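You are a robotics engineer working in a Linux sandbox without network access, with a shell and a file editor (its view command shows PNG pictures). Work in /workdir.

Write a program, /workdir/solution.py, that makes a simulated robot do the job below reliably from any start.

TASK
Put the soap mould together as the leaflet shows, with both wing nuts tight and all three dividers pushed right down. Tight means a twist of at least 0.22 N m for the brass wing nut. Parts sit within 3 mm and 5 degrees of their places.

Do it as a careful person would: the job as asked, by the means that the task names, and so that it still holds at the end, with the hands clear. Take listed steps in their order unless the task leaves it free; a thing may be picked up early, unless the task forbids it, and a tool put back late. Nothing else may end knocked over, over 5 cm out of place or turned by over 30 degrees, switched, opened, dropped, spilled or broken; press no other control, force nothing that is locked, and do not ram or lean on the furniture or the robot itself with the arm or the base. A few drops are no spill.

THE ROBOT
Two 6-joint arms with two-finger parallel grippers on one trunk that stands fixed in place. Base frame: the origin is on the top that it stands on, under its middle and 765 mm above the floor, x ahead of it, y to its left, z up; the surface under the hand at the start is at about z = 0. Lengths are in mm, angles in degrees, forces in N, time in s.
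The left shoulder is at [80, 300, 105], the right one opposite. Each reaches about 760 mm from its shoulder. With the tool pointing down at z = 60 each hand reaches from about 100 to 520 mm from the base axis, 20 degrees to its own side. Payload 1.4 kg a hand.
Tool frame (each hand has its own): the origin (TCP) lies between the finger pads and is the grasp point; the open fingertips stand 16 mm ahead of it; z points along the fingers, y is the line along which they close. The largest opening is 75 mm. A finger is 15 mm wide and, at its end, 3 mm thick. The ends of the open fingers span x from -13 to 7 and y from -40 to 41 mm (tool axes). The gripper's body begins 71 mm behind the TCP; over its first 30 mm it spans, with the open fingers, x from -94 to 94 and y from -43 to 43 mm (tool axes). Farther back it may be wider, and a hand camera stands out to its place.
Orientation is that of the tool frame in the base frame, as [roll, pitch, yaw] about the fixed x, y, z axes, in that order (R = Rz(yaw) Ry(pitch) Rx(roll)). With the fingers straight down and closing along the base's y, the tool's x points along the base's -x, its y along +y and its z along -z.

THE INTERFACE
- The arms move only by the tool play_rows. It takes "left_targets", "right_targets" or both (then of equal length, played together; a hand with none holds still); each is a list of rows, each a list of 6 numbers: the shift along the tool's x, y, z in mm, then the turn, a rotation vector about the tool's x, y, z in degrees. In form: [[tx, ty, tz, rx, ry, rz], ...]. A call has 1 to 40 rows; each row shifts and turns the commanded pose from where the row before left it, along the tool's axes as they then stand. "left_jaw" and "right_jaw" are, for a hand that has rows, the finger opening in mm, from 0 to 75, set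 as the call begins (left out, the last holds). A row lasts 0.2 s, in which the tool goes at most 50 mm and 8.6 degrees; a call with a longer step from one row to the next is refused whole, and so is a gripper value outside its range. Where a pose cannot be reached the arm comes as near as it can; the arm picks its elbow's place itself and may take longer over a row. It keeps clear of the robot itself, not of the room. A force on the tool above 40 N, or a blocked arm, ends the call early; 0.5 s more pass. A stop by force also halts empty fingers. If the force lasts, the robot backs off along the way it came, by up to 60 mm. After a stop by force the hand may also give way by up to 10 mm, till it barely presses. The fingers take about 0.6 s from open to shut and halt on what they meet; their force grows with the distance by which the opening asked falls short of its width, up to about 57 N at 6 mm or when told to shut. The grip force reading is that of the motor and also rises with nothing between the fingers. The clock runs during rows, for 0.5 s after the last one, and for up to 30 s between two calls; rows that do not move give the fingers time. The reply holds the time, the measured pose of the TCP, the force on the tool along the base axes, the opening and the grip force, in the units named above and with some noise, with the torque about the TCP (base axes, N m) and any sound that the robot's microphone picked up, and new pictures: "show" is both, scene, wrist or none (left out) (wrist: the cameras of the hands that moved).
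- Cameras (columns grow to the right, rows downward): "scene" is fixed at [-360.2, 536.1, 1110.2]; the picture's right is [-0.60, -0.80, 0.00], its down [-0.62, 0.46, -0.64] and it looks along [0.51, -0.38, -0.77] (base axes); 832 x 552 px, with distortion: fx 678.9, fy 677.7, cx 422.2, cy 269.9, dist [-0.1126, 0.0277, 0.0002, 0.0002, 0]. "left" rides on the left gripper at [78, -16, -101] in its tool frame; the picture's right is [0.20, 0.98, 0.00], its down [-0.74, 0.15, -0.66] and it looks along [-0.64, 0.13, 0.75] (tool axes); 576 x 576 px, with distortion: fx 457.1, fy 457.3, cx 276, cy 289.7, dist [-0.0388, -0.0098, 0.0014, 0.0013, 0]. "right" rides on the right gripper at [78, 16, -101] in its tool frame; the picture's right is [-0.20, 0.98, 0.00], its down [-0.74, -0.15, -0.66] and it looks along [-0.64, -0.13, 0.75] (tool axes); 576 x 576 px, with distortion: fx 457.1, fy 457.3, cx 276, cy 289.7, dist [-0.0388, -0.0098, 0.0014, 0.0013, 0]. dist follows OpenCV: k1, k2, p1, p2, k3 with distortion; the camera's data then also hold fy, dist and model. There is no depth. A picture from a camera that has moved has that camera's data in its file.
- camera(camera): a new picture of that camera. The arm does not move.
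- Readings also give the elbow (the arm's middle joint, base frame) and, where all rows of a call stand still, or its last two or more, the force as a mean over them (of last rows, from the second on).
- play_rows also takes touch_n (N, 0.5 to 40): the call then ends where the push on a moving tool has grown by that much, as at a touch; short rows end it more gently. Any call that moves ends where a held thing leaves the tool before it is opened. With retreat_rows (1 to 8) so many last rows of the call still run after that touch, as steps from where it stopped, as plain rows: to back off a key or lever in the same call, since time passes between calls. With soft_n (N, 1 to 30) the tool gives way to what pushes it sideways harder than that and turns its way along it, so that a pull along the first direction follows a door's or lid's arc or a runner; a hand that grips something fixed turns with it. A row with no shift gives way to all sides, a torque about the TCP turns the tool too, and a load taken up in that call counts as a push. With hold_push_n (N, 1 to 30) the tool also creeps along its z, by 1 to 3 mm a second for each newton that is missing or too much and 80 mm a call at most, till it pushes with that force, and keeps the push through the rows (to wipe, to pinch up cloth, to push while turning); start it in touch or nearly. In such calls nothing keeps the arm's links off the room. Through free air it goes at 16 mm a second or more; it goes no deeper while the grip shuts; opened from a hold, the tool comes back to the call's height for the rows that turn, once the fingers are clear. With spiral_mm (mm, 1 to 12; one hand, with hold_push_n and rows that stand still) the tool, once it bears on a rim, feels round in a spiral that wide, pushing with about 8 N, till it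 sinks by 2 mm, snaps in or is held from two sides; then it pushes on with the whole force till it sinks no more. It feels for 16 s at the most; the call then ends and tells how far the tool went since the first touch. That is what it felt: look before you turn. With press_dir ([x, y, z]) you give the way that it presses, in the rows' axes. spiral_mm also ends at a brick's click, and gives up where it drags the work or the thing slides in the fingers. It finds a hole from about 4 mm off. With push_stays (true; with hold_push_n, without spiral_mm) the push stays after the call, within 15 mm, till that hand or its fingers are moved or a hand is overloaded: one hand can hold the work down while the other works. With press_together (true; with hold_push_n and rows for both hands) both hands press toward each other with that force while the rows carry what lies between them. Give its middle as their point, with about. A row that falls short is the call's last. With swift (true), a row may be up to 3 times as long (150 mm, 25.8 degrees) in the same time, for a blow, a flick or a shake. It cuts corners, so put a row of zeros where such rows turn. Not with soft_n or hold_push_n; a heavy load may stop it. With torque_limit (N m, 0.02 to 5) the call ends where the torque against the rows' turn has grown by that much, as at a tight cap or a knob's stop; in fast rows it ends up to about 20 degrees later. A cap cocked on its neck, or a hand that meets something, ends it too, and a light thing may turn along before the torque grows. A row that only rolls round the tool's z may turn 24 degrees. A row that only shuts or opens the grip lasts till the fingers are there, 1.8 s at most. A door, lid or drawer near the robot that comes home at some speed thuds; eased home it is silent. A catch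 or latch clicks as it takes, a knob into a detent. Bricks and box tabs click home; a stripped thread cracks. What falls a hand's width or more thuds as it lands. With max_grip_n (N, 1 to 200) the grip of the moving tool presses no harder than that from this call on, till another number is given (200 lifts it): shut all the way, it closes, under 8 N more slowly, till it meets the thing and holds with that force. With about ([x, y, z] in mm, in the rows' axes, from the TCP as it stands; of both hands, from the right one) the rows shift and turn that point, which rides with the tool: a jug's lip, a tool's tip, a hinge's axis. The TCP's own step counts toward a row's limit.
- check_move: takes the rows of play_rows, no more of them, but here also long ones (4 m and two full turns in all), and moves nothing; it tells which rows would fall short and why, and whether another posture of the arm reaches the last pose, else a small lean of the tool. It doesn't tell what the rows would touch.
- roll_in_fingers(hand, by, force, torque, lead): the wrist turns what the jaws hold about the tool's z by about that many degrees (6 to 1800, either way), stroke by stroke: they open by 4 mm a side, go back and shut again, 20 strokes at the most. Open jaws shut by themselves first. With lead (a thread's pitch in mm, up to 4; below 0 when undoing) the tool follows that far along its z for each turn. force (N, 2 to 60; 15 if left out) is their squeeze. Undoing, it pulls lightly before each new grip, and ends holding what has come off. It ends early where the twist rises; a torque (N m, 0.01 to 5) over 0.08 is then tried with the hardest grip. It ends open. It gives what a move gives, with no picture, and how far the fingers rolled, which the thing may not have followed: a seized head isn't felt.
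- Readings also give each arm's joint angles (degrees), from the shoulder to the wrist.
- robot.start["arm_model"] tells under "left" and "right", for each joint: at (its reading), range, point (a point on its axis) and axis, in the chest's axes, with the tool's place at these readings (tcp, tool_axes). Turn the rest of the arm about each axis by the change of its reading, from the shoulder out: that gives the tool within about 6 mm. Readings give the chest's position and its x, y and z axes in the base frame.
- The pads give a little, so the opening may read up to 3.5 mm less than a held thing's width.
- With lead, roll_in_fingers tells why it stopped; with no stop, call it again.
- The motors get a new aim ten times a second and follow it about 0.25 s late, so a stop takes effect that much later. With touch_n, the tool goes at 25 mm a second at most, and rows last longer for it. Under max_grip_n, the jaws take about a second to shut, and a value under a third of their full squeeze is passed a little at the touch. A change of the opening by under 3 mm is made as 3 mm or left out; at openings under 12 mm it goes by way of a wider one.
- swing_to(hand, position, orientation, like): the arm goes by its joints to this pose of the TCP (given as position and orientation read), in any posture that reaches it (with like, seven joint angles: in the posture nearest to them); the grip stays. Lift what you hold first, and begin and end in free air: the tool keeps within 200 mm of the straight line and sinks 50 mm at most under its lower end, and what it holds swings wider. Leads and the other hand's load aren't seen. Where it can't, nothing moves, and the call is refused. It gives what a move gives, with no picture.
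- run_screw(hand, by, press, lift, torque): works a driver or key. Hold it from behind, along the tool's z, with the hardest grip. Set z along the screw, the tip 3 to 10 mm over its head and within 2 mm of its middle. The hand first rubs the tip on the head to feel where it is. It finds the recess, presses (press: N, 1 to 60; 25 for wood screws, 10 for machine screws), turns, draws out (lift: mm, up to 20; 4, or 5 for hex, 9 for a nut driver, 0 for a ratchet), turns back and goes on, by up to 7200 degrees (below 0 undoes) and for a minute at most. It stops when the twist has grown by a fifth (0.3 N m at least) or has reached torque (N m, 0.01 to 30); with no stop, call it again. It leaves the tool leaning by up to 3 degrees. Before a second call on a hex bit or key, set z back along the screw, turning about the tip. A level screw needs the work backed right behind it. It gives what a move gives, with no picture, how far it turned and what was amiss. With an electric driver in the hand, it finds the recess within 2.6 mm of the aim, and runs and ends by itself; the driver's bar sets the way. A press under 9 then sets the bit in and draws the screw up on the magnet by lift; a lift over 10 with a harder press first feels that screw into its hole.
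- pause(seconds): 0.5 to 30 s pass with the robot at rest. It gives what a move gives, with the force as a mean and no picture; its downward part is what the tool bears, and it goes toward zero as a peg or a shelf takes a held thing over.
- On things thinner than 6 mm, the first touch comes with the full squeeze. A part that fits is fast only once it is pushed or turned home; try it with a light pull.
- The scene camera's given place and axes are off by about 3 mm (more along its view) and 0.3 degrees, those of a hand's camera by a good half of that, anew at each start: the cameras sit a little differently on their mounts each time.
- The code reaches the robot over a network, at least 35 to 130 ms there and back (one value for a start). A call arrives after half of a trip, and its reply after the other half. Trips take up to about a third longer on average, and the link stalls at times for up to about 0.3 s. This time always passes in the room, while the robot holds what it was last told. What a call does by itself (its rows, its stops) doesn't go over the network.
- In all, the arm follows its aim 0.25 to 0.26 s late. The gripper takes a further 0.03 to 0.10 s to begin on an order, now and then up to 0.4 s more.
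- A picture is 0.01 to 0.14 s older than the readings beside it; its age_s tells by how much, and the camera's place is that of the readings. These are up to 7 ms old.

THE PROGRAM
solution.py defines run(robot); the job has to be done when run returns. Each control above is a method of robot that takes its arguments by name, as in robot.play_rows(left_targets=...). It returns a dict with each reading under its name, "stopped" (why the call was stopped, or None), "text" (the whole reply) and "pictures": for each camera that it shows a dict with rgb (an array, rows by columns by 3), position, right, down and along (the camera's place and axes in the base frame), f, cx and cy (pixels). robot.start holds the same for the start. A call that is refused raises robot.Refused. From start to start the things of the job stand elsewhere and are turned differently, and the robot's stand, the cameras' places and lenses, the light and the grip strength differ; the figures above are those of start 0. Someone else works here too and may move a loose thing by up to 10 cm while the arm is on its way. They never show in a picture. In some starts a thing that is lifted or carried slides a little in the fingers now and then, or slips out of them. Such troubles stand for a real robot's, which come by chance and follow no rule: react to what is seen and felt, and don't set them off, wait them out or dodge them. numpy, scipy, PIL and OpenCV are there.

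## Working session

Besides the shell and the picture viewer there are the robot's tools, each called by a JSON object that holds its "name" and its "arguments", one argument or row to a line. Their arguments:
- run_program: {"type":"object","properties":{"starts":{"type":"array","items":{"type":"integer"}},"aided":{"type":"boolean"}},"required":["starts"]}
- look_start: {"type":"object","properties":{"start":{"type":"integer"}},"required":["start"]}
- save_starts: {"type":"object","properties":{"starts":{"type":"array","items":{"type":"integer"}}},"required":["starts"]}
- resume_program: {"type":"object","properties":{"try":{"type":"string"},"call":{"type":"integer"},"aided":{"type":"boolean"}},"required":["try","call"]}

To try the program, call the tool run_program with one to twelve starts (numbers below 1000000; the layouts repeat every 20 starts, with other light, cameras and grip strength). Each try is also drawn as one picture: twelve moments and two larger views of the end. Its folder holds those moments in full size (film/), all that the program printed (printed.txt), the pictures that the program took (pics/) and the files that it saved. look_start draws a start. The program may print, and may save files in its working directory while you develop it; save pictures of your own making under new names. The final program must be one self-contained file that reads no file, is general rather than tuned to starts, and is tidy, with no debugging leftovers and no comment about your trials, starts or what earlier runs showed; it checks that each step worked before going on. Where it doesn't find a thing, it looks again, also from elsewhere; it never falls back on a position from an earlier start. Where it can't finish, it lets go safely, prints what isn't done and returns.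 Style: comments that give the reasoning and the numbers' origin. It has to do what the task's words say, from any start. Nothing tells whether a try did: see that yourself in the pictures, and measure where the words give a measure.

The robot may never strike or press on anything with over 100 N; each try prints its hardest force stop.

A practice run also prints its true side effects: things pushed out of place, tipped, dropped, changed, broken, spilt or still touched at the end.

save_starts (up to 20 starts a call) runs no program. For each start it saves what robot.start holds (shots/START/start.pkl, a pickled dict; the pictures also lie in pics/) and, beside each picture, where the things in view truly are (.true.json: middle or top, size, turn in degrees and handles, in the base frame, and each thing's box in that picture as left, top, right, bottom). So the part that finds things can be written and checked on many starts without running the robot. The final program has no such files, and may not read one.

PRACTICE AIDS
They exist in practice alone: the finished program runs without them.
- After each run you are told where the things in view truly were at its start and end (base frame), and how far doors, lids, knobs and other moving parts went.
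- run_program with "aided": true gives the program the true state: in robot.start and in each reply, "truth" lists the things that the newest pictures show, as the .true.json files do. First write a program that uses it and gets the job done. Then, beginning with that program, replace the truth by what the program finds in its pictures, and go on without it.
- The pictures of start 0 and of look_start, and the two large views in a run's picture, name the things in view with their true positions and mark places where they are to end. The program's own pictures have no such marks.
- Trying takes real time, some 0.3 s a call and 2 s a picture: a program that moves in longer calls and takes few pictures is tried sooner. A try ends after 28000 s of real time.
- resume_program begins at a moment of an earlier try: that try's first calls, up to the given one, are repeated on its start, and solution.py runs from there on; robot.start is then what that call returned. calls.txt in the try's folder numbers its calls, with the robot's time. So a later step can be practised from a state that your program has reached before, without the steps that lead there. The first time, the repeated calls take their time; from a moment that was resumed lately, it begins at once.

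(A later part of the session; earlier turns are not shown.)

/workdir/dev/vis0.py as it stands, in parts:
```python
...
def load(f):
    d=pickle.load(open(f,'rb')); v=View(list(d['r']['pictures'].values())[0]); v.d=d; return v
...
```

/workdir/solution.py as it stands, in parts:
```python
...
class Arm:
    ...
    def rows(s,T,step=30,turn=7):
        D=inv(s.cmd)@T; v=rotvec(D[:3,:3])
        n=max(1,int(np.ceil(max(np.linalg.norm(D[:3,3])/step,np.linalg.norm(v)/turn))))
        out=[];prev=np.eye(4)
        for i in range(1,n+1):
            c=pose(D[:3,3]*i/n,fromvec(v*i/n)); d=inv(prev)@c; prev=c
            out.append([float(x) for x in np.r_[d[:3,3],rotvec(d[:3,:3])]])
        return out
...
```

View /workdir/start0/pics/000_scene.png

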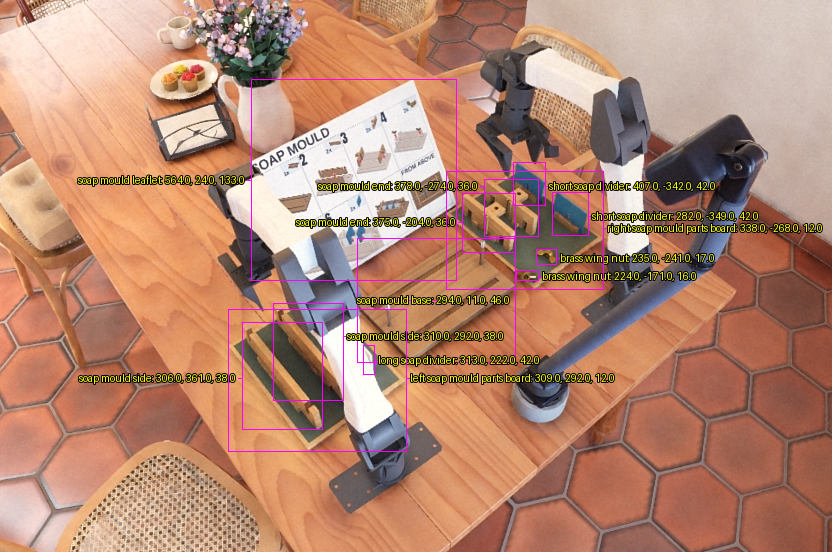

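```bash
cd /workdir && cat dev/vis0.py dev/meas.py dev/armerr2.py dev/mont.py; ls runs/003_start2 | head -60; ls v
```

```text
import numpy as np, cv2, pickle, json
from lib0 import *
class View:
    def __init__(s,pic):
        s.rgb=pic['rgb']; s.h,s.w=s.rgb.shape[:2]
        R=Rot.from_matrix(np.array([pic['right'],pic['down'],pic['along']]).T).as_matrix()
        s.T=pose(pic['position'],R); s.Tread=s.T.copy()
        s.f=np.array([pic['f'],pic['fy']]); s.c=np.array([pic['cx'],pic['cy']]); s.dist=np.array(pic['dist'])
        s.img=cv2.GaussianBlur(s.rgb.astype(np.float32),(0,0),0.6)
    def pix(s,X):
        z=np.maximum(X[...,2],1e-3);x=X[...,0]/z;y=X[...,1]/z
        r2=np.minimum(x*x+y*y,1.5);k1,k2,p1,p2,k3=s.dist;g=1+r2*(k1+r2*(k2+r2*k3))
        return np.stack([x*g+2*p1*x*y+p2*(r2+2*x*x),y*g+p1*(r2+2*y*y)+2*p2*x*y],-1)*s.f+s.c
    def proj(s,X,T=None): return s.pix(xf(inv(s.T if T is None else T),X))
    def ray(s,uv):
        K=np.array([[s.f[0],0,s.c[0]],[0,s.f[1],s.c[1]],[0,0,1]])
        n=cv2.undistortPoints(np.array(uv,float).reshape(-1,1,2),K,s.dist).reshape(-1,2)
        return np.c_[n,np.ones(len(n))]@s.T[:3,:3].T
    def onz(s,uv,z):
        d=s.ray(uv); return s.T[:3,3]+d*((z-s.T[2,3])/d[:,2])[:,None]
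def xf(T,X): return np.asarray(X,float)@T[:3,:3].T+T[:3,3]
def load(f):
    d=pickle.load(open(f,'rb')); v=View(list(d['r']['pictures'].values())[0]); v.d=d; return v
def boxedges(lo,hi):
    out=[]
    for a in range(3):
        b,c=(a+1)%3,(a+2)%3
        for u in (lo,hi):
            for w in (lo,hi):
                p=np.zeros(3);p[b]=u[b];p[c]=w[c];q=p.copy();p[a]=lo[a];q[a]=hi[a];out.append((p,q))
    return out
from vis0 import *
import glob,sys
from scipy.ndimage import map_coordinates
P0=dict(bt=16,gy=51,gw=13,gl=241,gd=4,sx=120,sr=4,st=92,
 nx=99,nw=13,nd=28,
 ey=51,ew=13,ed=28,lug=30,lugw=30,lugt=12,lugz=56,rib=5,ribw=4,ribg=5,ribz=56,ribz0=0,hx=21,hr=5,
 lx=31,lw=5,ld=34, sw=5,sd=34,
 rim=7,rh=24,rw=8,srl=120,srg=13,lrl=110,lrg=5,brl=56,brg=5,erx=27,erl=14,erg=13,ex=40,ey1=74.5,ey2=4.5,bx1=-61,bx2=64,by=-78,bh=8,LL=185,SL=89,DH=68,EL=150,SH=60,EH=56,SLL=240,BL=280,BW=170,TH=12,DT=4)
def B(x0,x1,y0,y1,z0,z1): return [[min(x0,x1),min(y0,y1),min(z0,z1)],[max(x0,x1),max(y0,y1),max(z0,z1)]]
def comb(L,t,H,slots,z0,z1):
    xs=[-L/2]+[v for c,w in slots for v in (c-w/2,c+w/2)]+[L/2]
    return [B(-L/2,L/2,-t/2,t/2,*((0,z0) if z0>0 else (z1,H)))]+[B(xs[i],xs[i+1],-t/2,t/2,z0,z1) for i in range(0,len(xs),2)]
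def shapes(p):
    globals().update(p); S={}
    z=bt-gd
    S['base']=[B(-BL/2,BL/2,-BW/2,BW/2,0,z),B(-BL/2,BL/2,-gy+gw/2,gy-gw/2,z,bt)]+[B(-BL/2,BL/2,s*(gy+gw/2),s*BW/2,z,bt) for s in(-1,1)]+[B(a*gl/2,a*BL/2,s*(gy-gw/2),s*(gy+gw/2),z,bt) for s in(-1,1) for a in(-1,1)]
    S['side']=comb(SLL,TH,SH,[(-nx,nw),(nx,nw)],SH-nd,SH)
    S['end']=comb(EL,TH,EH,[(-ey,ew),(ey,ew)],0,ed)+[B(-lugw/2,lugw/2,-TH/2,-TH/2-lug,lugz-lugt,lugz)]+[B(s*ribg/2,s*(ribg/2+ribw),TH/2,TH/2+rib,ribz0,ribz) for s in(-1,1)]
    S['long']=comb(LL,DT,DH,[(-lx,lw),(lx,lw)],DH-ld,DH)
    S['short']=comb(SL,DT,DH,[(0,sw)],0,sd)
    rails=lambda x,y,l,g:[B(x-l/2,x+l/2,y+s*g/2,y+s*(g/2+rw),bh,rh) for s in(-1,1)]
    S['lb']=[B(-140,140,-110,110,0,bh)]+rails(0,70,srl,srg)+rails(0,0,srl,srg)+rails(0,-70,lrl,lrg)
    S['rb']=[B(-140,140,-110,110,0,bh)]+rails(bx1,by,brl,brg)+rails(bx2,by,brl,brg)+[b for y in(ey1,ey2) for s in(-1,1) for b in rails(ex+s*erx,y,erl,erg)]
    return {k:np.array(v,float) for k,v in S.items()}
def curves(p,name,cam,n=None):
    """extra edges: (points,tangents)"""
    globals().update(p); P=[];T=[]
    if name=='base':
        for s in(-1,1):
            d=cam[:2]-[s*sx,0]; d/=np.linalg.norm(d)
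            for k in(-1,1):
                for z in np.linspace(bt+3,st-4,16): P.append([s*sx-k*sr*d[1],k*sr*d[0],z]);T.append([0,0,1])
    if name=='end':
        for a in np.linspace(0,2*np.pi,16,endpoint=False): P.append([hr*np.cos(a),-hx+hr*np.sin(a),lugz]);T.append([-np.sin(a),np.cos(a),0])
    if name in('lb','rb'):
        for s in(-1,1):
            for u in np.linspace(-.97,.97,50):
                P.append([u*(140-rim),s*(110-rim),bh]);T.append([1,0,0]);P.append([s*(140-rim),u*(110-rim),bh]);T.append([0,1,0])
    return np.array(P).reshape(-1,3),np.array(T,float).reshape(-1,3)
def inside(bx,X): return ((X[:,None]>bx[:,0])&(X[:,None]<bx[:,1])).all(2).any(1)
def samples(bx,step=3):
    I=[];F=[];A=[]
    for i,(lo,hi) in enumerate(bx):
        for a in range(3):
            b,c=(a+1)%3,(a+2)%3; n=max(1,int(round((hi[a]-lo[a])/step)))
            for u in(0,1):
                for w in(0,1):
                    f=np.zeros((n,3));f[:,a]=(np.arange(n)+.5)/n;f[:,b]=u;f[:,c]=w
                    X=lo+f*(hi-lo); q=[]
                    for sb,sc in((1,1),(1,-1),(-1,-1),(-1,1)):
                        e=np.zeros(3);e[b]=sb*.05;e[c]=sc*.05;e[a]=1e-3;q.append(inside(bx,X+e))
                    ok=np.sum(q,0)%2==1
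                    I+=[i]*ok.sum();F+=list(f[ok]);A+=[a]*ok.sum()
    I=np.array(I);F=np.array(F);A=np.array(A)
    return I,F,np.eye(3)[A]
def hidden(cam,X,bx):
    d=X-cam; d=np.where(np.abs(d)<1e-9,1e-9,d)
    t0=(bx[:,0]+.06-cam)/d[:,None];t1=(bx[:,1]-.06-cam)/d[:,None]
    a=np.minimum(t0,t1).max(2);b=np.maximum(t0,t1).min(2)
    return ((a<b+0)&(a<1)&(b>0)).any(1)
def gripmask(v):
    im=cv2.GaussianBlur(v.rgb,(0,0),1.5).astype(float); r,g,b=im[...,0],im[...,1],im[...,2]
    m=(((b>g-3)&(b<r+60)&(g<r+25)&(im.max(2)<175))|(im.max(2)<70)&(b>.7*r)&(g<r+12)).astype(np.uint8); m[470:]=1
    m=cv2.morphologyEx(m,cv2.MORPH_OPEN,np.ones((3,3)))
    n,l=cv2.connectedComponents(m); m=(l==l[520,288]).astype(np.uint8)
    m=cv2.morphologyEx(m,cv2.MORPH_CLOSE,np.ones((15,15)))
    return cv2.dilate(m,np.ones((9,9)))>0
def objects(start):
    O=[]
    for t in json.load(open(f'/workdir/shots/{start}/pics/000_scene.true.json'))['things']:
        n=t['name'];c=np.array(t['centre']);y=t['yaw']
        if n=='soap mould base': O.append(['base',pose([c[0],c[1],0],rot('z',y))])
        if n=='soap mould side': O.append(['side',pose([c[0],c[1],8],rot('z',y))])
        if n=='long soap divider': O.append(['long',pose([c[0],c[1],8],rot('z',y))])
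        if n=='short soap divider': O.append(['short',pose([c[0],c[1],8],rot('z',y))])
        if n=='soap mould end': O.append(['end',pose([c[0],c[1],8],rot('z',y+90))@pose([0,12.5,0])])
        if 'mould parts board' in n: O.append([n[0]+'b',pose([c[0],c[1],0],rot('z',y+90))])
    return O
def points(v,O,p,S,SM):
    """visible samples: list per object of (selector, local P, local T)"""
    out=[]
    for n,T in O:
        cam=xf(inv(T),v.T[:3,3]); I,F,A=SM[n]; bx=S[n]
        P,Tn=curves(p,n,cam); P=np.vstack([bx[I,0]+F*(bx[I,1]-bx[I,0]),P]);Tn=np.vstack([A,Tn])
        X=xf(T,P); Xc=xf(inv(v.T),X); uv=v.pix(Xc)
        ok=(Xc[:,2]>30)&(np.abs(Xc[:,:2]).max(1)<Xc[:,2])&(uv>6).all(1)&(uv[:,0]<v.w-7)&(uv[:,1]<v.h-7)
        idx=np.flatnonzero(ok); idx=idx[~v.mask[uv[idx,1].astype(int),uv[idx,0].astype(int)]]
        for m,U in O:
            if len(idx): idx=idx[~hidden(xf(inv(U),v.T[:3,3]),xf(inv(U),X[idx]),S[m])]
        t=v.proj(xf(T,P[idx]+Tn[idx]*.5))-uv[idx]; l=np.linalg.norm(t,axis=1)
        k=l>.1; idx=idx[k]; t=t[k]/l[k,None]
        out.append(dict(idx=idx,uv=uv[idx],t=t,n=np.c_[-t[:,1],t[:,0]],X=X[idx],cam=cam))
    return out
def profile(v,uv,n,R):
    s=np.arange(-R-1,R+1.01,.5); t=np.c_[n[:,1],-n[:,0]]; acc=0
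    for k in(-2,0,2):
        m=(uv[:,None]+s[None,:,None]*n[:,None]+k*t[:,None]).astype(np.float32)
        acc=acc+cv2.remap(v.img,m[...,0],m[...,1],cv2.INTER_LINEAR,borderMode=cv2.BORDER_REPLICATE)
    acc/=3; g=np.linalg.norm(acc[:,2:]-acc[:,:-2],axis=2)
    return s[1:-1],g
def peaks(v,uv,n,R,sig):
    s,g=profile(v,uv,n,R); c=g[:,1:-1]; pk=(c>=g[:,:-2])&(c>g[:,2:])&(c>3)
    off=s[1:-1]+.25*(g[:,2:]-g[:,:-2])/np.maximum(2*c-g[:,2:]-g[:,:-2],1e-6)
    sc=np.where(pk,np.sqrt(np.minimum(c,40))*np.exp(-.5*(off/sig)**2),0); j=sc.argmax(1); r=np.arange(len(j))
    return off[r,j],np.where(sc[r,j]>0,np.minimum(c[r,j],20)/20,0)
def move(T,d): return pose(T[:3,3]+d[:3],fromvec(d[3:])@T[:3,:3])
def camjac(v,X,n):
    J=[];u0=v.proj(X)
    for k in range(6):
        d=np.zeros(6);d[k]=1e-2;J.append(((v.proj(X,move(v.T,d))-u0)*n).sum(1)/1e-2)
    return np.array(J).T
def orient(v,blur):
    gx=cv2.Sobel(v.img,cv2.CV_32F,1,0)/8;gy=cv2.Sobel(v.img,cv2.CV_32F,0,1)/8; M=[]
    for k in range(8):
        a=k*np.pi/8; e=np.linalg.norm(gx*np.cos(a)+gy*np.sin(a),axis=2); o=np.linalg.norm(-gx*np.sin(a)+gy*np.cos(a),axis=2)
        e=np.maximum(e-1.5*o,0); e=e/(e+8); e[v.mask]=.12; M.append(cv2.GaussianBlur(cv2.dilate(e,np.ones((3,3))),(0,0),blur))
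    return np.array(M)
def camfit(v,O,p,S,SM,sigs=(6,4,3,2,1.5,1,1)):
    for sig in sigs:
        pts=points(v,O,p,S,SM); uv,n,X=[np.vstack([a[k] for a in pts]) for k in('uv','n','X')]
        off,w=peaks(v,uv,n,np.ceil(2.5*sig),sig); J=camjac(v,X,n); d=np.zeros(6)
        for i in range(5):
            ww=w/(1+((off-J@d)/(sig*.6))**2); d=np.linalg.solve(J.T@(J*ww[:,None])+np.diag([.05]*3+[.1]*3),J.T@(ww*off))
        v.T=move(v.T,d)
    return (w*np.exp(-.5*(off/.8)**2)).mean()
def coarse(v,O,p,S,SM):
    M=orient(v,2.); pts=points(v,O,p,S,SM); uv,n,X=[np.vstack([a[k] for a in pts]) for k in('uv','n','X')]
    k=np.random.RandomState(0).permutation(len(X))[:400];uv,n,X=uv[k],n[k],X[k]
    ob=np.round(np.arctan2(n[:,1],n[:,0])/(np.pi/8)).astype(int)%8
    Xc=xf(inv(v.T),X); g=np.arange(-6,6.1,.4); H=np.array([(a,b,c) for a in g for b in g for c in np.arange(-5,5.1,1)])
    u=v.pix(np.einsum('nj,hjk->hnk',Xc,fromvec(H))).round().astype(int)
    ok=((u>=0)&(u<576)).all(2); u=np.clip(u,0,575); sc=np.where(ok,M[ob[None],u[...,1],u[...,0]],.12).mean(1)
    T0=v.T.copy();best=(-1,None)
    for i in range(4):
        j=sc.argmax(); v.T=T0@pose(R=fromvec(H[j])); q=camfit(v,O,p,S,SM)
        if q>best[0]: best=(q,v.T)
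        sc[np.linalg.norm((H-H[j])*[1,1,.4],axis=1)<1]=0
    v.T=best[1]; return best[0]
def draw(v,O,p,S,SM,z=1):
    im=cv2.resize(v.rgb[...,::-1],None,fx=z,fy=z,interpolation=cv2.INTER_CUBIC)
    for a in points(v,O,p,S,SM):
        for u in (a['uv']+.5)*z-.5: cv2.circle(im,tuple(np.round(u*16).astype(int)),12,(255,0,255),-1,cv2.LINE_AA,4)
    return im
if __name__=='__main__':
    p=P0;S=shapes(p);SM={k:samples(b) for k,b in S.items()}; res={}
    for run,st in(('003_start2',2),('003_start11',11),('002_start0',0)):
        O=objects(st)
        for f in sorted(glob.glob(f'/workdir/runs/{run}/*.pkl')):
            if any(k in f for k in('logs','start.pkl','leaf')): continue
            v=load(f);v.mask=gripmask(v); q=coarse(v,O,p,S,SM); res[f]=v.T
            print(st,f.split('/')[-1][:-4],round(q,2),(v.T[:3,3]-v.Tread[:3,3]).round(0),rotvec(v.T[:3,:3]@v.Tread[:3,:3].T).round(1),end=' | ',flush=True)
    pickle.dump(res,open('cams0.pkl','wb'))
from meas import *
st=pickle.load(open('bundle.pkl','rb'))
def skew(v): return np.array([[0,-v[2],v[1]],[v[2],0,-v[0]],[-v[1],v[0],0]])
D=[]
for run,s in (('003_start2',2),('003_start11',11)):
    S0=pickle.load(open(f'/workdir/runs/{run}/start.pkl','rb')); logs=pickle.load(open(f'/workdir/runs/{run}/logs.pkl','rb'))
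    for h,log in zip(('left','right'),logs):
        K=Kin(S0,h); Q=[np.array(l['r'][h+'_joint angles'])[J] for l in log]; ts=[l['r']['time_s'] for l in log]; rows=[]
        for f in sorted(st['cams']):
            if run+'/' not in f or 'start2/06' in f: continue
            v=load(f)
            if v.d['hand']!=h: continue
            r=v.d['last']['r']; i=ts.index(r['time_s']); q=Q[i]; Tr=read(r,h); C=inv(Tr)@v.Tread; Tt=st['cams'][f]@inv(C)
            F,Jm=K.fk(q,True); e=np.r_[Tt[:3,3]-Tr[:3,3],rotvec(Tt[:3,:3]@Tr[:3,:3].T)]
            cm=v.d['last']['cmd']; qc,_=K.ik(cm@inv(Tr)@F,q)
            rows.append((q,np.sign(q-Q[i-1]),Tr,Jm,e,qc-q))
        D.append((run,h,rows))
def feats(q,sg,Tr,Jm,dq,use):
    R=Tr[:3,:3];F=[(Jm,3.)]
    if 'cam' in use: F+=[(np.vstack([R,0*R]),1.5),(np.vstack([0*R,R]),.2)]
    if 'base' in use: F+=[(np.vstack([np.eye(3),0*R]),3.)]
    if 'baser' in use: F+=[(np.vstack([-skew(Tr[:3,3]-[300,0,0])*np.pi/180,np.eye(3)]),.5)]
    if 'grav' in use:
        a=np.radians(q); s2=np.sin(a[1]);s3=np.sin(a[1]+a[2]-.24);s4=np.sin(a[1]+a[2]+a[3])
        F+=[(np.c_[Jm[:,1]*s2,Jm[:,1]*s3,Jm[:,2]*s3,Jm[:,1]*s4,Jm[:,2]*s4,Jm[:,3]*s4],1.)]
    if 'gain' in use: F+=[(Jm*((q-[30,10,90,80,90,0])/90),1.)]
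    if 'back' in use: F+=[(Jm*sg,.3)]
    if 'dq' in use: F+=[(Jm*dq,.5)]
    if 'toolr' in use: F+=[(np.vstack([0*R,R]),2.)]
    return np.hstack([a*b for a,b in F])
W=np.array([1,1,1,3,3,3.])
for use in ([],['cam','base'],['cam','base','grav'],['cam','base','gain'],['cam','base','back'],['cam','base','dq'],['cam','base','toolr'],['cam','base','grav','gain'],['cam','base','grav','gain','back'],['cam','base','grav','gain','baser','toolr']):
    out=[]
    for run,h,rows in D:
        A=np.array([feats(q,sg,Tr,Jm,dq,use)*W[:,None] for q,sg,Tr,Jm,e,dq in rows]);b=np.array([r[4]*W for r in rows]);res=[]
        for i in range(len(rows)):
            k=np.arange(len(rows))!=i;a=A[k].reshape(-1,A.shape[2]);x=np.linalg.solve(a.T@a+np.eye(a.shape[1])*.5,a.T@b[k].ravel());res.append((b[i]-A[i]@x)/W)
        res=np.array(res);out.append('%.2f/%.2f'%(np.sqrt((res[:,:3]**2).mean()),np.sqrt((res[:,3:]**2).mean())))
        if use==['cam','base','grav','gain','back']: print('   ',x[:6].round(1)*3,x[15:21].round(1),x[21:27].round(1),(x[27:]*.3).round(2))
    print(use,out)
import sys,cv2,numpy as np
# mont.py out scale cols files... ; file may carry :x0,y0,x1,y1 and :r (rotate 180)
out,sc,cols=sys.argv[1],float(sys.argv[2]),int(sys.argv[3])
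ims=[]
for f in sys.argv[4:]:
    parts=f.split(':'); im=cv2.imread(parts[0])
    for p in parts[1:]:
        if p=='r': im=im[::-1,::-1]
        else:
            x0,y0,x1,y1=map(int,p.split(',')); im=im[y0:y1,x0:x1]
    ims.append(cv2.resize(im,None,fx=sc,fy=sc,interpolation=cv2.INTER_CUBIC if sc>1 else cv2.INTER_AREA))
H=max(i.shape[0] for i in ims);W=max(i.shape[1] for i in ims)
ims=[cv2.copyMakeBorder(i,0,H-i.shape[0],0,W-i.shape[1],cv2.BORDER_CONSTANT) for i in ims]
while len(ims)%cols: ims.append(np.zeros_like(ims[0]))
cv2.imwrite(out,np.vstack([np.hstack(ims[i:i+cols]) for i in range(0,len(ims),cols)]))
01_lb.pkl
01_lb.png
02_lb.pkl
02_lb.png
03_lb.pkl
03_lb.png
04_lb.pkl
04_lb.png
05_lb.pkl
05_lb.png
06_base.pkl
06_base.png
07_base.pkl
07_base.png
08_base.pkl
08_base.png
09_base.pkl
09_base.png
10_base.pkl
10_base.png
11_base.pkl
11_base.png
12_base.pkl
12_base.png
13_end.pkl
13_end.png
14_end.pkl
14_end.png
15_rb.pkl
15_rb.png
16_rb.pkl
16_rb.png
17_rb.pkl
17_rb.png
18_rb.pkl
18_rb.png
19_rb.pkl
19_rb.png
20_rb.pkl
20_rb.png
21_nut.pkl
21_nut.png
22_nut.pkl
22_nut.png
23_nut.pkl
23_nut.png
24_nut.pkl
24_nut.png
25_base.pkl
25_base.png
26_base.pkl
26_base.png
27_base.pkl
27_base.png
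28_base.pkl
28_base.png
29_base.pkl
29_base.png
30_base.pkl
30_base.png
a.png
b.png
c.png
list.txt
m0.png
m12.png
m16.png
m4.png
m8.png
```

```bash
cd /workdir && python3 -c "
import json
d=json.load(open('shots/0/pics/000_scene.true.json'))
print(json.dumps(d)[:3500])
"; ls shots/0 shots/0/pics; cat dev/e2.py
```

```text
{"time_s": 0.0, "things": [{"name": "soap mould base", "centre": [294.0, 11.0, 46.0], "size": [280.0, 170.0, 92.0], "yaw": -87.0, "tilt": 0, "foot_top_z": [0.0, 92.0], "box": [357, 238, 515, 362]}, {"name": "soap mould side", "centre": [306.0, 361.0, 38.0], "size": [240.0, 12.0, 60.0], "yaw": 3.0, "tilt": 0, "foot_top_z": [8.0, 68.0], "box": [242, 322, 322, 429]}, {"name": "soap mould end", "centre": [375.0, -204.0, 36.0], "size": [47.0, 150.0, 56.0], "yaw": -87.0, "tilt": 0, "foot_top_z": [8.0, 64.0], "box": [462, 193, 515, 252]}, {"name": "short soap divider", "centre": [282.0, -349.0, 42.0], "size": [89.0, 4.0, 68.0], "yaw": 3.0, "tilt": 0, "foot_top_z": [8.0, 76.0], "box": [552, 192, 588, 235]}, {"name": "soap mould side", "centre": [310.0, 292.0, 38.0], "size": [240.0, 12.0, 60.0], "yaw": 3.0, "tilt": 0, "foot_top_z": [8.0, 68.0], "box": [273, 303, 343, 400]}, {"name": "soap mould end", "centre": [378.0, -274.0, 36.0], "size": [47.0, 150.0, 56.0], "yaw": -87.0, "tilt": 0, "foot_top_z": [8.0, 64.0], "box": [484, 179, 538, 236]}, {"name": "short soap divider", "centre": [407.0, -342.0, 42.0], "size": [89.0, 4.0, 68.0], "yaw": 3.0, "tilt": 0, "foot_top_z": [8.0, 76.0], "box": [513, 162, 545, 205]}, {"name": "long soap divider", "centre": [313.0, 222.0, 42.0], "size": [185.0, 4.0, 68.0], "yaw": 3.0, "tilt": 0, "foot_top_z": [8.0, 76.0], "box": [363, 345, 374, 374]}, {"name": "brass wing nut", "centre": [224.0, -171.0, 16.0], "size": [46.0, 18.0, 23.0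], "yaw": 41.0, "tilt": 117, "foot_top_z": [2.0, 29.0], "box": [516, 270, 538, 280]}, {"name": "brass wing nut", "centre": [235.0, -241.0, 17.0], "size": [46.0, 18.0, 23.0], "yaw": -167.0, "tilt": 90, "foot_top_z": [8.0, 26.0], "box": [536, 249, 556, 264]}, {"name": "right soap mould parts board", "centre": [338.0, -268.0, 12.0], "size": [220.0, 280.0, 24.0], "yaw": -87.0, "tilt": 0, "foot_top_z": [0.0, 24.0], "box": [446, 171, 603, 289]}, {"name": "left soap mould parts board", "centre": [309.0, 292.0, 12.0], "size": [220.0, 280.0, 24.0], "yaw": -87.0, "tilt": 0, "foot_top_z": [0.0, 24.0], "box": [228, 309, 406, 451]}, {"name": "soap mould leaflet", "centre": [564.0, 24.0, 133.0], "size": [420.0, 193.0, 265.0], "yaw": -86.0, "tilt": 0, "foot_top_z": [0.0, 265.0], "box": [251, 79, 456, 280]}]}
shots/0:
pics
start.pkl

shots/0/pics:
000_left.json
000_left.png
000_left.true.json
000_right.json
000_right.png
000_right.true.json
000_scene.json
000_scene.png
000_scene.true.json
def run(robot):
    L=Arm(robot,'left');R=Arm(robot,'right')
    tr={}
    for t in robot.start['truth']: tr.setdefault(t['name'],[]).append(t)
    b=np.array(tr['soap mould base'][0]['centre'])*[1,1,0]
    lb=np.array(tr['left soap mould parts board'][0]['centre'])*[1,1,0]
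    rb=np.array(tr['right soap mould parts board'][0]['centre'])*[1,1,0]
    nuts=[np.array(t['centre']) for t in tr['brass wing nut']]
    cnt=[0]
    def view(A,name,*a,jaw=75,zmin=112,**k):
        a=list(a)
        for i in range(14):
            T=look(A.h,*a,**k); q,m=A.kin.ik(T)
            if T[2,3]<zmin: a[1]+=15; continue
            if m>2: break
            a[3]+=3
        print(name,a,T[:3,3].round(),q.round(),round(m))
        if m>0 and T[2,3]>=zmin and T[0,3]<440:
            A.go(T,jaw=jaw); cnt[0]+=1; r=A.snap('%02d_%s'%(cnt[0],name)); return r
    L.go(down((330,300,160),0,10))
    view(L,'lb',lb+[0,0,30],270,0,0)
    view(L,'lb',lb+[-60,0,30],220,-40,0)
    view(L,'lb',lb+[-60,0,30],220,40,0)
    view(L,'lb',lb+[0,-30,30],260,90,10)
    view(L,'lb',lb+[-50,-70,40],200,80,10)
    view(L,'base',b+[0,80,16],230,-90,0)
    view(L,'base',b+[0,80,16],230,-30,0)
    view(L,'base',b+[0,40,16],260,-130,0)
    view(L,'base',b+[0,0,16],280,-90,0,jaw=40)
    view(L,'base',b+[0,0,16],280,-70,0,jaw=20)
    view(L,'base',b+[0,0,16],280,-50,0,jaw=10)
    view(L,'base',b+[0,0,16],280,-30,0,jaw=0)
    view(L,'end',rb+[40,70,35],260,-90,35,zmin=110)
    view(L,'end',rb+[40,70,35],260,-65,35,zmin=110)
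    L.go(down((300,200,170),-40,15))
    L.go(down((300,380,170),0,15))
    R.go(down((330,-300,160),0,10))
    view(R,'rb',rb+[30,20,30],230,0,0)
    view(R,'rb',rb+[30,20,40],190,45,0)
    view(R,'rb',rb+[30,20,40],190,90,0)
    view(R,'rb',rb+[30,0,40],190,-45,0)
    view(R,'rb',rb+[0,-70,40],210,-85,0)
    view(R,'rb',rb+[-50,-70,40],190,-60,0)
    for n in nuts:
        view(R,'nut',n,200,0,0,zmin=100)
        view(R,'nut',n,200,90,0,zmin=100)
    view(R,'base',b+[0,-80,16],230,90,0)
    view(R,'base',b+[0,-80,16],230,30,0)
    view(R,'base',b+[0,-40,16],260,130,0)
    view(R,'base',b+[0,0,16],280,90,0,jaw=40)
    view(R,'base',b+[0,0,16],280,70,0,jaw=20)
    view(R,'base',b+[0,0,16],280,50,0,jaw=10)
    view(R,'base',b+[0,0,16],280,30,0,jaw=0)
    view(R,'long',lb+[0,-70,40],270,90,35,zmin=110)
    view(R,'long',lb+[0,-70,40],270,70,35,zmin=110)
    pickle.dump((L.log,R.log),open('logs.pkl','wb'))
    pickle.dump(robot.start,open('start.pkl','wb'))
```

```bash
cd /workdir && r=runs/003_start2 && python3 dev/mont.py v/a.png 0.9 3 $r/01_lb.png $r/04_lb.png $r/06_base.png $r/15_rb.png $r/17_rb.png $r/22_nut.png && python3 dev/mont.py v/b.png 0.9 3 shots/0/pics/000_left.png shots/0/pics/000_right.png shots/3/pics/000_right.png && ls runs/004_start22 runs/002_start0
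```

```text
runs/002_start0:
base1.pkl
base2.pkl
base3.pkl
calls.txt
film
film.png
lb1.pkl
leaf1.pkl
leaf2.pkl
leaf3.pkl
logs.pkl
nut1.pkl
nut2.pkl
pics
printed.txt
rb1.pkl
rb2.pkl
rb3.pkl
solution.py

runs/004_start22:
01_side.pkl
01_side.png
02_side.pkl
02_side.png
03_side.pkl
03_side.png
04_back.pkl
04_back.png
05_back.pkl
05_back.png
06_back.pkl
06_back.png
10_jl75.pkl
10_jl75.png
11_jl50.pkl
11_jl50.png
12_jl30.pkl
12_jl30.png
13_jl12.pkl
13_jl12.png
14_jl4.pkl
14_jl4.png
15_jl0.pkl
15_jl0.png
20_jr75.pkl
20_jr75.png
21_jr50.pkl
21_jr50.png
22_jr30.pkl
22_jr30.png
23_jr12.pkl
23_jr12.png
24_jr4.pkl
24_jr4.png
25_jr0.pkl
25_jr0.png
30_nut.pkl
30_nut.png
31_nut.pkl
31_nut.png
32_nut.pkl
32_nut.png
33_nut.pkl
33_nut.png
34_nut.pkl
34_nut.png
35_nut.pkl
35_nut.png
calls.txt
film
film.png
pics
printed.txt
solution.py
```

View /workdir/v/a.png

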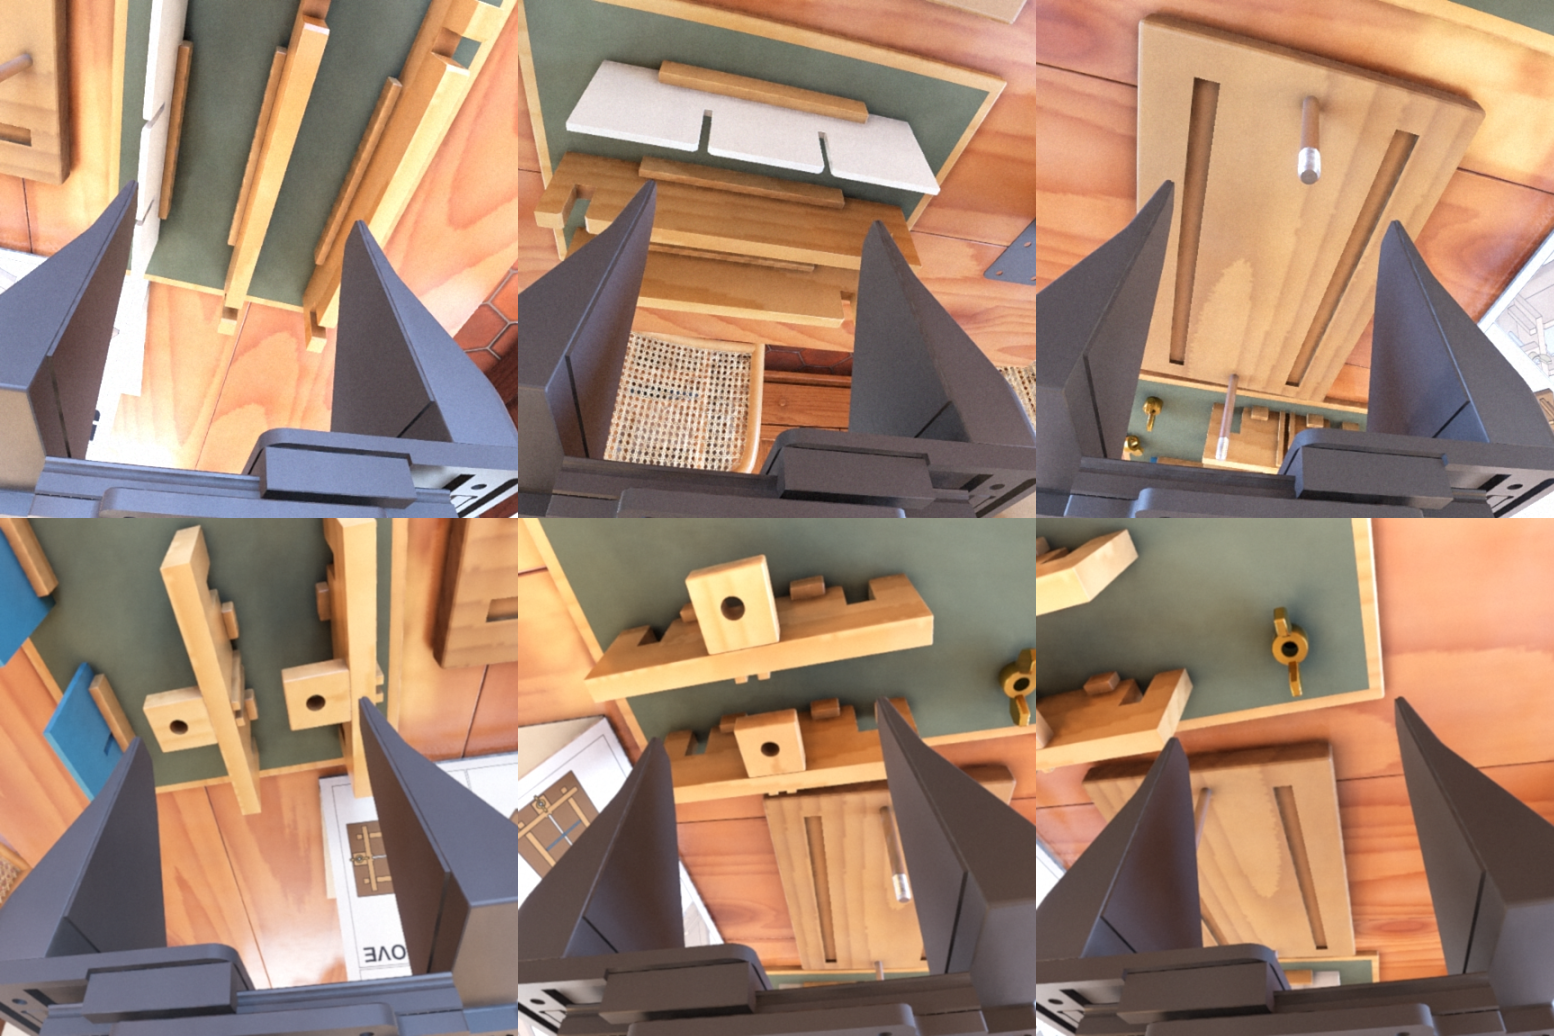

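```bash
mkdir -p /workdir/src && cd /workdir && cat > src/10_geometry.py <<'EOF'
import itertools

import cv2
import numpy as np
from scipy.spatial import ConvexHull
from scipy.spatial.transform import Rotation


# ----------------------------------------------------------------------------
# Poses. Lengths are in mm, angles in degrees; a pose is a 4 x 4 matrix, and
# the helpers take stacks of them too.
# ----------------------------------------------------------------------------

X, Y, Z = 0, 1, 2
RAD = np.pi / 180
norm = np.linalg.norm


def shift(x=0.0, y=0.0, z=0.0):
    offset = np.stack(np.broadcast_arrays(x, y, z), -1)
    T = np.zeros(offset.shape[:-1] + (4, 4)) + np.eye(4)
    T[..., :3, 3] = offset
    return T


def turn(axis, degrees):
    a = np.radians(degrees)
    i, j = (axis + 1) % 3, (axis + 2) % 3
    T = np.zeros(np.shape(a) + (4, 4)) + np.eye(4)
    T[..., i, i] = T[..., j, j] = np.cos(a)
    T[..., j, i] = np.sin(a)
    T[..., i, j] = -np.sin(a)
    return T


def inverse(T):
    out = np.array(T)
    out[..., :3, :3] = np.swapaxes(T[..., :3, :3], -1, -2)
    out[..., :3, 3:] = -out[..., :3, :3] @ T[..., :3, 3:]
    return out


def apply(T, points):
    """Points (n x 3) carried by a pose, or by each pose of a stack."""
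    return points @ np.swapaxes(T[..., :3, :3], -1, -2) + T[..., None, :3, 3]


def to_pose(vector):
    """The pose for a shift and a rotation vector, as in a row of play_rows."""
    v = np.asarray(vector, float)
    T = shift(v[..., 0], v[..., 1], v[..., 2])
    R = Rotation.from_rotvec(v[..., 3:].reshape(-1, 3) * RAD).as_matrix()
    T[..., :3, :3] = R.reshape(v.shape[:-1] + (3, 3))
    return T


def to_vector(T):
    r = Rotation.from_matrix(T[..., :3, :3].reshape(-1, 3, 3)).as_rotvec() / RAD
    return np.concatenate([T[..., :3, 3], r.reshape(T.shape[:-2] + (3,))], -1)


def between(A, B, fractions):
    """Poses on the straight way from A to B."""
    return A @ to_pose(np.multiply.outer(fractions, to_vector(inverse(A) @ B)))


def apart(A, B):
    """Distance and angle between two poses."""
    v = to_vector(inverse(A) @ B)
    return norm(v[..., :3], axis=-1), norm(v[..., 3:], axis=-1)


def adjoint(T):
    """Turns a small motion in the axes of T into the same motion in the outer axes."""
    R = T[:3, :3]
    A = np.zeros((6, 6))
    A[:3, :3] = A[3:, 3:] = R
    A[:3, 3:] = np.cross(T[:3, 3], R.T).T * RAD
    return A


def unit(v):
    return v / np.maximum(norm(v, axis=-1, keepdims=True), 1e-9)


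def grid(*axes):
    """All combinations of the given values, one array for each argument."""
    return [a.ravel() for a in np.meshgrid(*axes, indexing="ij")]


def yaw_of(T):
    return np.degrees(np.arctan2(T[..., 1, 0], T[..., 0, 0]))


def tilt_of(T):
    return np.degrees(np.arccos(np.clip(T[..., 2, 2], -1, 1)))

EOF
cat > src/20_kinematics.py <<'EOF'

# ----------------------------------------------------------------------------
# Kinematics. Link lengths and ranges are those of robot.start["arm_model"],
# squared up so that joints 2 to 4 are parallel and axes 5 and 6 meet, which
# gives the joint angles in closed form. side is +1 (left) or -1 (right).
# ----------------------------------------------------------------------------

LOWER = np.array([-148.0, -88, 2, -88, 2, -118])
UPPER = np.array([173.0, 118, 175, 88, 178, 118])
SHOULDER = (20.0, 0.0, 105.0)
UPPER_ARM = 264.0
FOREARM = (-60.2, 0.0, 245.2)
WRIST = 74.5
HAND = shift(44.1, 0, 166)
DOWN = turn(Y, 180)             # fingers straight down, closing along y


def foot(side):
    return shift(60, 300 * side, 0)


def chain(side, q):
    """The frames behind each of the six joints, and last the tool's."""
    q = np.moveaxis(np.asarray(q, float), -1, 0)
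    steps = [foot(side) @ turn(Z, -side * q[0]),
             shift(*SHOULDER) @ turn(Y, q[1]),
             shift(z=UPPER_ARM) @ turn(Y, q[2]),
             shift(*FOREARM) @ turn(Y, q[3]),
             shift(z=WRIST) @ turn(X, -side * (q[4] - 90)),
             turn(Z, -side * q[5]),
             HAND]
    return list(itertools.accumulate(steps, np.matmul))


def joint_motions(side, frames):
    """6 x 6: how the hand moves, in the outer axes, for a degree of each joint."""
    axes = ((Z, -side), (Y, 1), (Y, 1), (Y, 1), (X, -side), (Z, -side))
    return np.array([sign * adjoint(F)[:, 3 + k] for F, (k, sign) in zip(frames, axes)]).T


def solve_joints(side, T):
    """Joint angles (elbow up) for tool poses; NaN where the arm is too short."""
    W = inverse(foot(side)) @ T @ inverse(HAND)
    heading = np.degrees(np.arctan2(W[..., 1, 3], W[..., 0, 3]))
    W = inverse(shift(*SHOULDER)) @ turn(Z, -heading) @ W
    pitch = np.degrees(np.arctan2(W[..., 0, 2], W[..., 2, 2])) % 360
    sway = np.degrees(np.arcsin(np.clip(-W[..., 1, 2], -1, 1)))
    roll = np.degrees(np.arctan2(W[..., 1, 0], W[..., 1, 1]))
    x = W[..., 0, 3] - WRIST * np.sin(pitch * RAD)
    z = W[..., 2, 3] - WRIST * np.cos(pitch * RAD)
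    a, b = UPPER_ARM, norm(FOREARM)
    cosine = (x * x + z * z - a * a - b * b) / (2 * a * b)
    bend = np.arccos(np.where(np.abs(cosine) < 1, cosine, np.nan))
    q2 = np.degrees(np.arctan2(x, z) - np.arctan2(b * np.sin(bend), a + b * np.cos(bend)))
    q3 = np.degrees(bend - np.arctan2(FOREARM[0], FOREARM[2]))
    return np.stack([-side * heading, q2, q3, pitch - q2 - q3, 90 - side * sway, -side * roll], -1)


def joint_margin(q):
    """Degrees left to the nearest end of a joint's range (negative: out of reach)."""
    return np.nan_to_num(np.minimum(q - LOWER, UPPER - q).min(-1), nan=-180.0)

EOF
cat > dev/x1.py <<'EOF'
import pickle
def run(robot):
    h='left';sg=1
    def rd(r): 
        T=shift(*r[h+'_position']);T[:3,:3]=Rotation.from_euler('xyz',r[h+'_orientation'],degrees=True).as_matrix();return T
    st=dict(cmd=rd(robot.start)); log=[]
    def play(P,tag,**kw):
        P=np.array(P); rows=to_vector(inverse(np.concatenate([[st['cmd']],P[:-1]]))@P)
        r=robot.play_rows(left_targets=rows.tolist(),**kw); st['cmd']=P[-1]
        log.append(dict(tag=tag,cmd=P[-1],read=rd(r),r={k:v for k,v in r.items() if k not in('pictures','truth')})); return r
    def go(T,tag,**kw):
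        d,a=apart(st['cmd'],T); n=int(max(d/30,a/6))+1
        return play(between(st['cmd'],T,np.arange(1,n+1)/n),tag,**kw)
    b=[t for t in robot.start['truth'] if t['name']=='soap mould base'][0]['centre']
    go(shift(300,250,160)@DOWN,'go')
    T0=shift(b[0],b[1],130)@turn(Z,-80)@turn(Y,-8)@DOWN
    go(shift(0,60,30)@T0,'go',left_jaw=0);go(T0,'go')
    for k in range(3): play([T0],'still')
    for ax in range(3):
        for s in list(np.arange(.5,3.1,.5))+list(np.arange(2.5,-3.1,-.5))+list(np.arange(-2.5,.1,.5)):
            v=np.zeros(3);v[ax]=s; play([shift(*v)@T0],'step%d'%ax)
    rs=np.random.RandomState(0)
    for k in range(5):
        go(to_pose(np.r_[rs.randn(3)*8,0,0,0])@T0@to_pose(np.r_[0,0,0,rs.randn(3)*2]),'away'); go(T0,'back')
        q=solve_joints(sg,T0); amp=np.array([.3,.3,.4,.8,.8,.8])
        play([chain(sg,q+amp*a)[-1] for a in (1,1,-.8,-.8,.6,.6,-.45,-.45,.3,.3,-.15,-.15,0)],'dither')
    # closed loop
    for k in range(4):
        G=to_pose(np.r_[rs.randn(3)*1.5,0,0,0])@T0@to_pose(np.r_[0,0,0,rs.randn(3)*.5])
        for i in range(6):
            C=st['cmd']@inverse(log[-1]['read'])@G
            play([C],'loop'); log[-1]['goal']=G
    # contact with the base's top
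    T1=shift(b[0],b[1],55)@turn(Z,-80)@turn(Y,-8)@DOWN
    go(T1,'go')
    for i in range(45):
        r=play([shift(z=-1)@st['cmd'],shift(z=-1)@st['cmd'],shift(z=-1)@st['cmd']],'press',show='wrist' if i>8 and i%3==0 else 'none')
        if 'left' in r['pictures']: log[-1]['pic']=r['pictures']['left']
        if r['stopped'] or abs(r['left_force'][2])>30: break
    for i in range(12): play([shift(z=1.5)@st['cmd']]*3,'lift')
    go(T0,'go')
    pickle.dump(log,open('log.pkl','wb'))
EOF
cat src/10*.py src/20*.py dev/x1.py > solution.py && OPENBLAS_NUM_THREADS=1 python3 -c "
from solution import *
for sg in (1,-1):
    q=np.array([[10,25,72,80,70,40.],[-40,40,90,30,100,-100]]);T=chain(sg,q)[-1];print(solve_joints(sg,T).round(2))
print(chain(1,[0.2,25,71.9,83,89.7,.5])[-1].round(2))
"
```

```text
[[  10.   25.   72.   80.   70.   40.]
 [ -40.   40.   90.   30.  100. -100.]]
[[  10.   25.   72.   80.   70.   40.]
 [ -40.   40.   90.   30.  100. -100.]]
[[-1.0000e+00 -1.0000e-02  0.0000e+00  3.9854e+02]
 [-1.0000e-02  1.0000e+00 -1.0000e-02  2.9756e+02]
 [-0.0000e+00 -1.0000e-02 -1.0000e+00  1.3400e+02]
 [ 0.0000e+00  0.0000e+00  0.0000e+00  1.0000e+00]]
```

{"name": "run_program", "arguments": {
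  "starts": [0],
  "aided": true
}}

```text
start 0: the program ran to its end; ended at 177 s after 169 calls; force stops 0; side effects: none; picture: runs/005_start0/film.png
truly, at the start (base frame, mm): soap mould base middle [294.0, 11.0, 46.0], turned -87.0 degrees; soap mould side middle [306.0, 361.0, 38.0], turned 3.0 degrees; soap mould end middle [375.0, -204.0, 36.0], turned -87.0 degrees; short soap divider middle [282.0, -349.0, 42.0], turned 3.0 degrees; soap mould side middle [310.0, 292.0, 38.0], turned 3.0 degrees; soap mould end middle [378.0, -274.0, 36.0], turned -87.0 degrees; short soap divider middle [407.0, -342.0, 42.0], turned 3.0 degrees; long soap divider middle [313.0, 222.0, 42.0], turned 3.0 degrees; brass wing nut middle [224.0, -171.0, 16.0], turned 41.0 degrees; brass wing nut middle [235.0, -241.0, 17.0], turned -167.0 degrees; right soap mould parts board middle [338.0, -268.0, 12.0], turned -87.0 degrees; left soap mould parts board middle [309.0, 292.0, 12.0], turned -87.0 degrees; soap mould leaflet middle [564.0, 24.0, 133.0], turned -86.0 degrees
truly, at the end (base frame, mm): soap mould base middle [294.0, 11.0, 46.0], turned -87.0 degrees; soap mould side middle [306.0, 361.0, 38.0], turned 3.0 degrees; soap mould end middle [375.0, -204.0, 36.0], turned -87.0 degrees; short soap divider middle [282.0, -349.0, 42.0], turned 3.0 degrees; soap mould side middle [310.0, 292.0, 38.0], turned 3.0 degrees; soap mould end middle [378.0, -274.0, 36.0], turned -87.0 degrees; short soap divider middle [407.0, -342.0, 42.0], turned 3.0 degrees; long soap divider middle [313.0, 222.0, 42.0], turned 3.0 degrees; brass wing nut middle [224.0, -171.0, 16.0], turned 41.0 degrees; brass wing nut middle [235.0, -241.0, 17.0],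 turned -167.0 degrees; right soap mould parts board middle [338.0, -268.0, 12.0], turned -87.0 degrees; soap mould leaflet middle [564.0, 24.0, 133.0], turned -86.0 degrees; left soap mould parts board middle [309.0, 292.0, 12.0], turned -87.0 degrees
```

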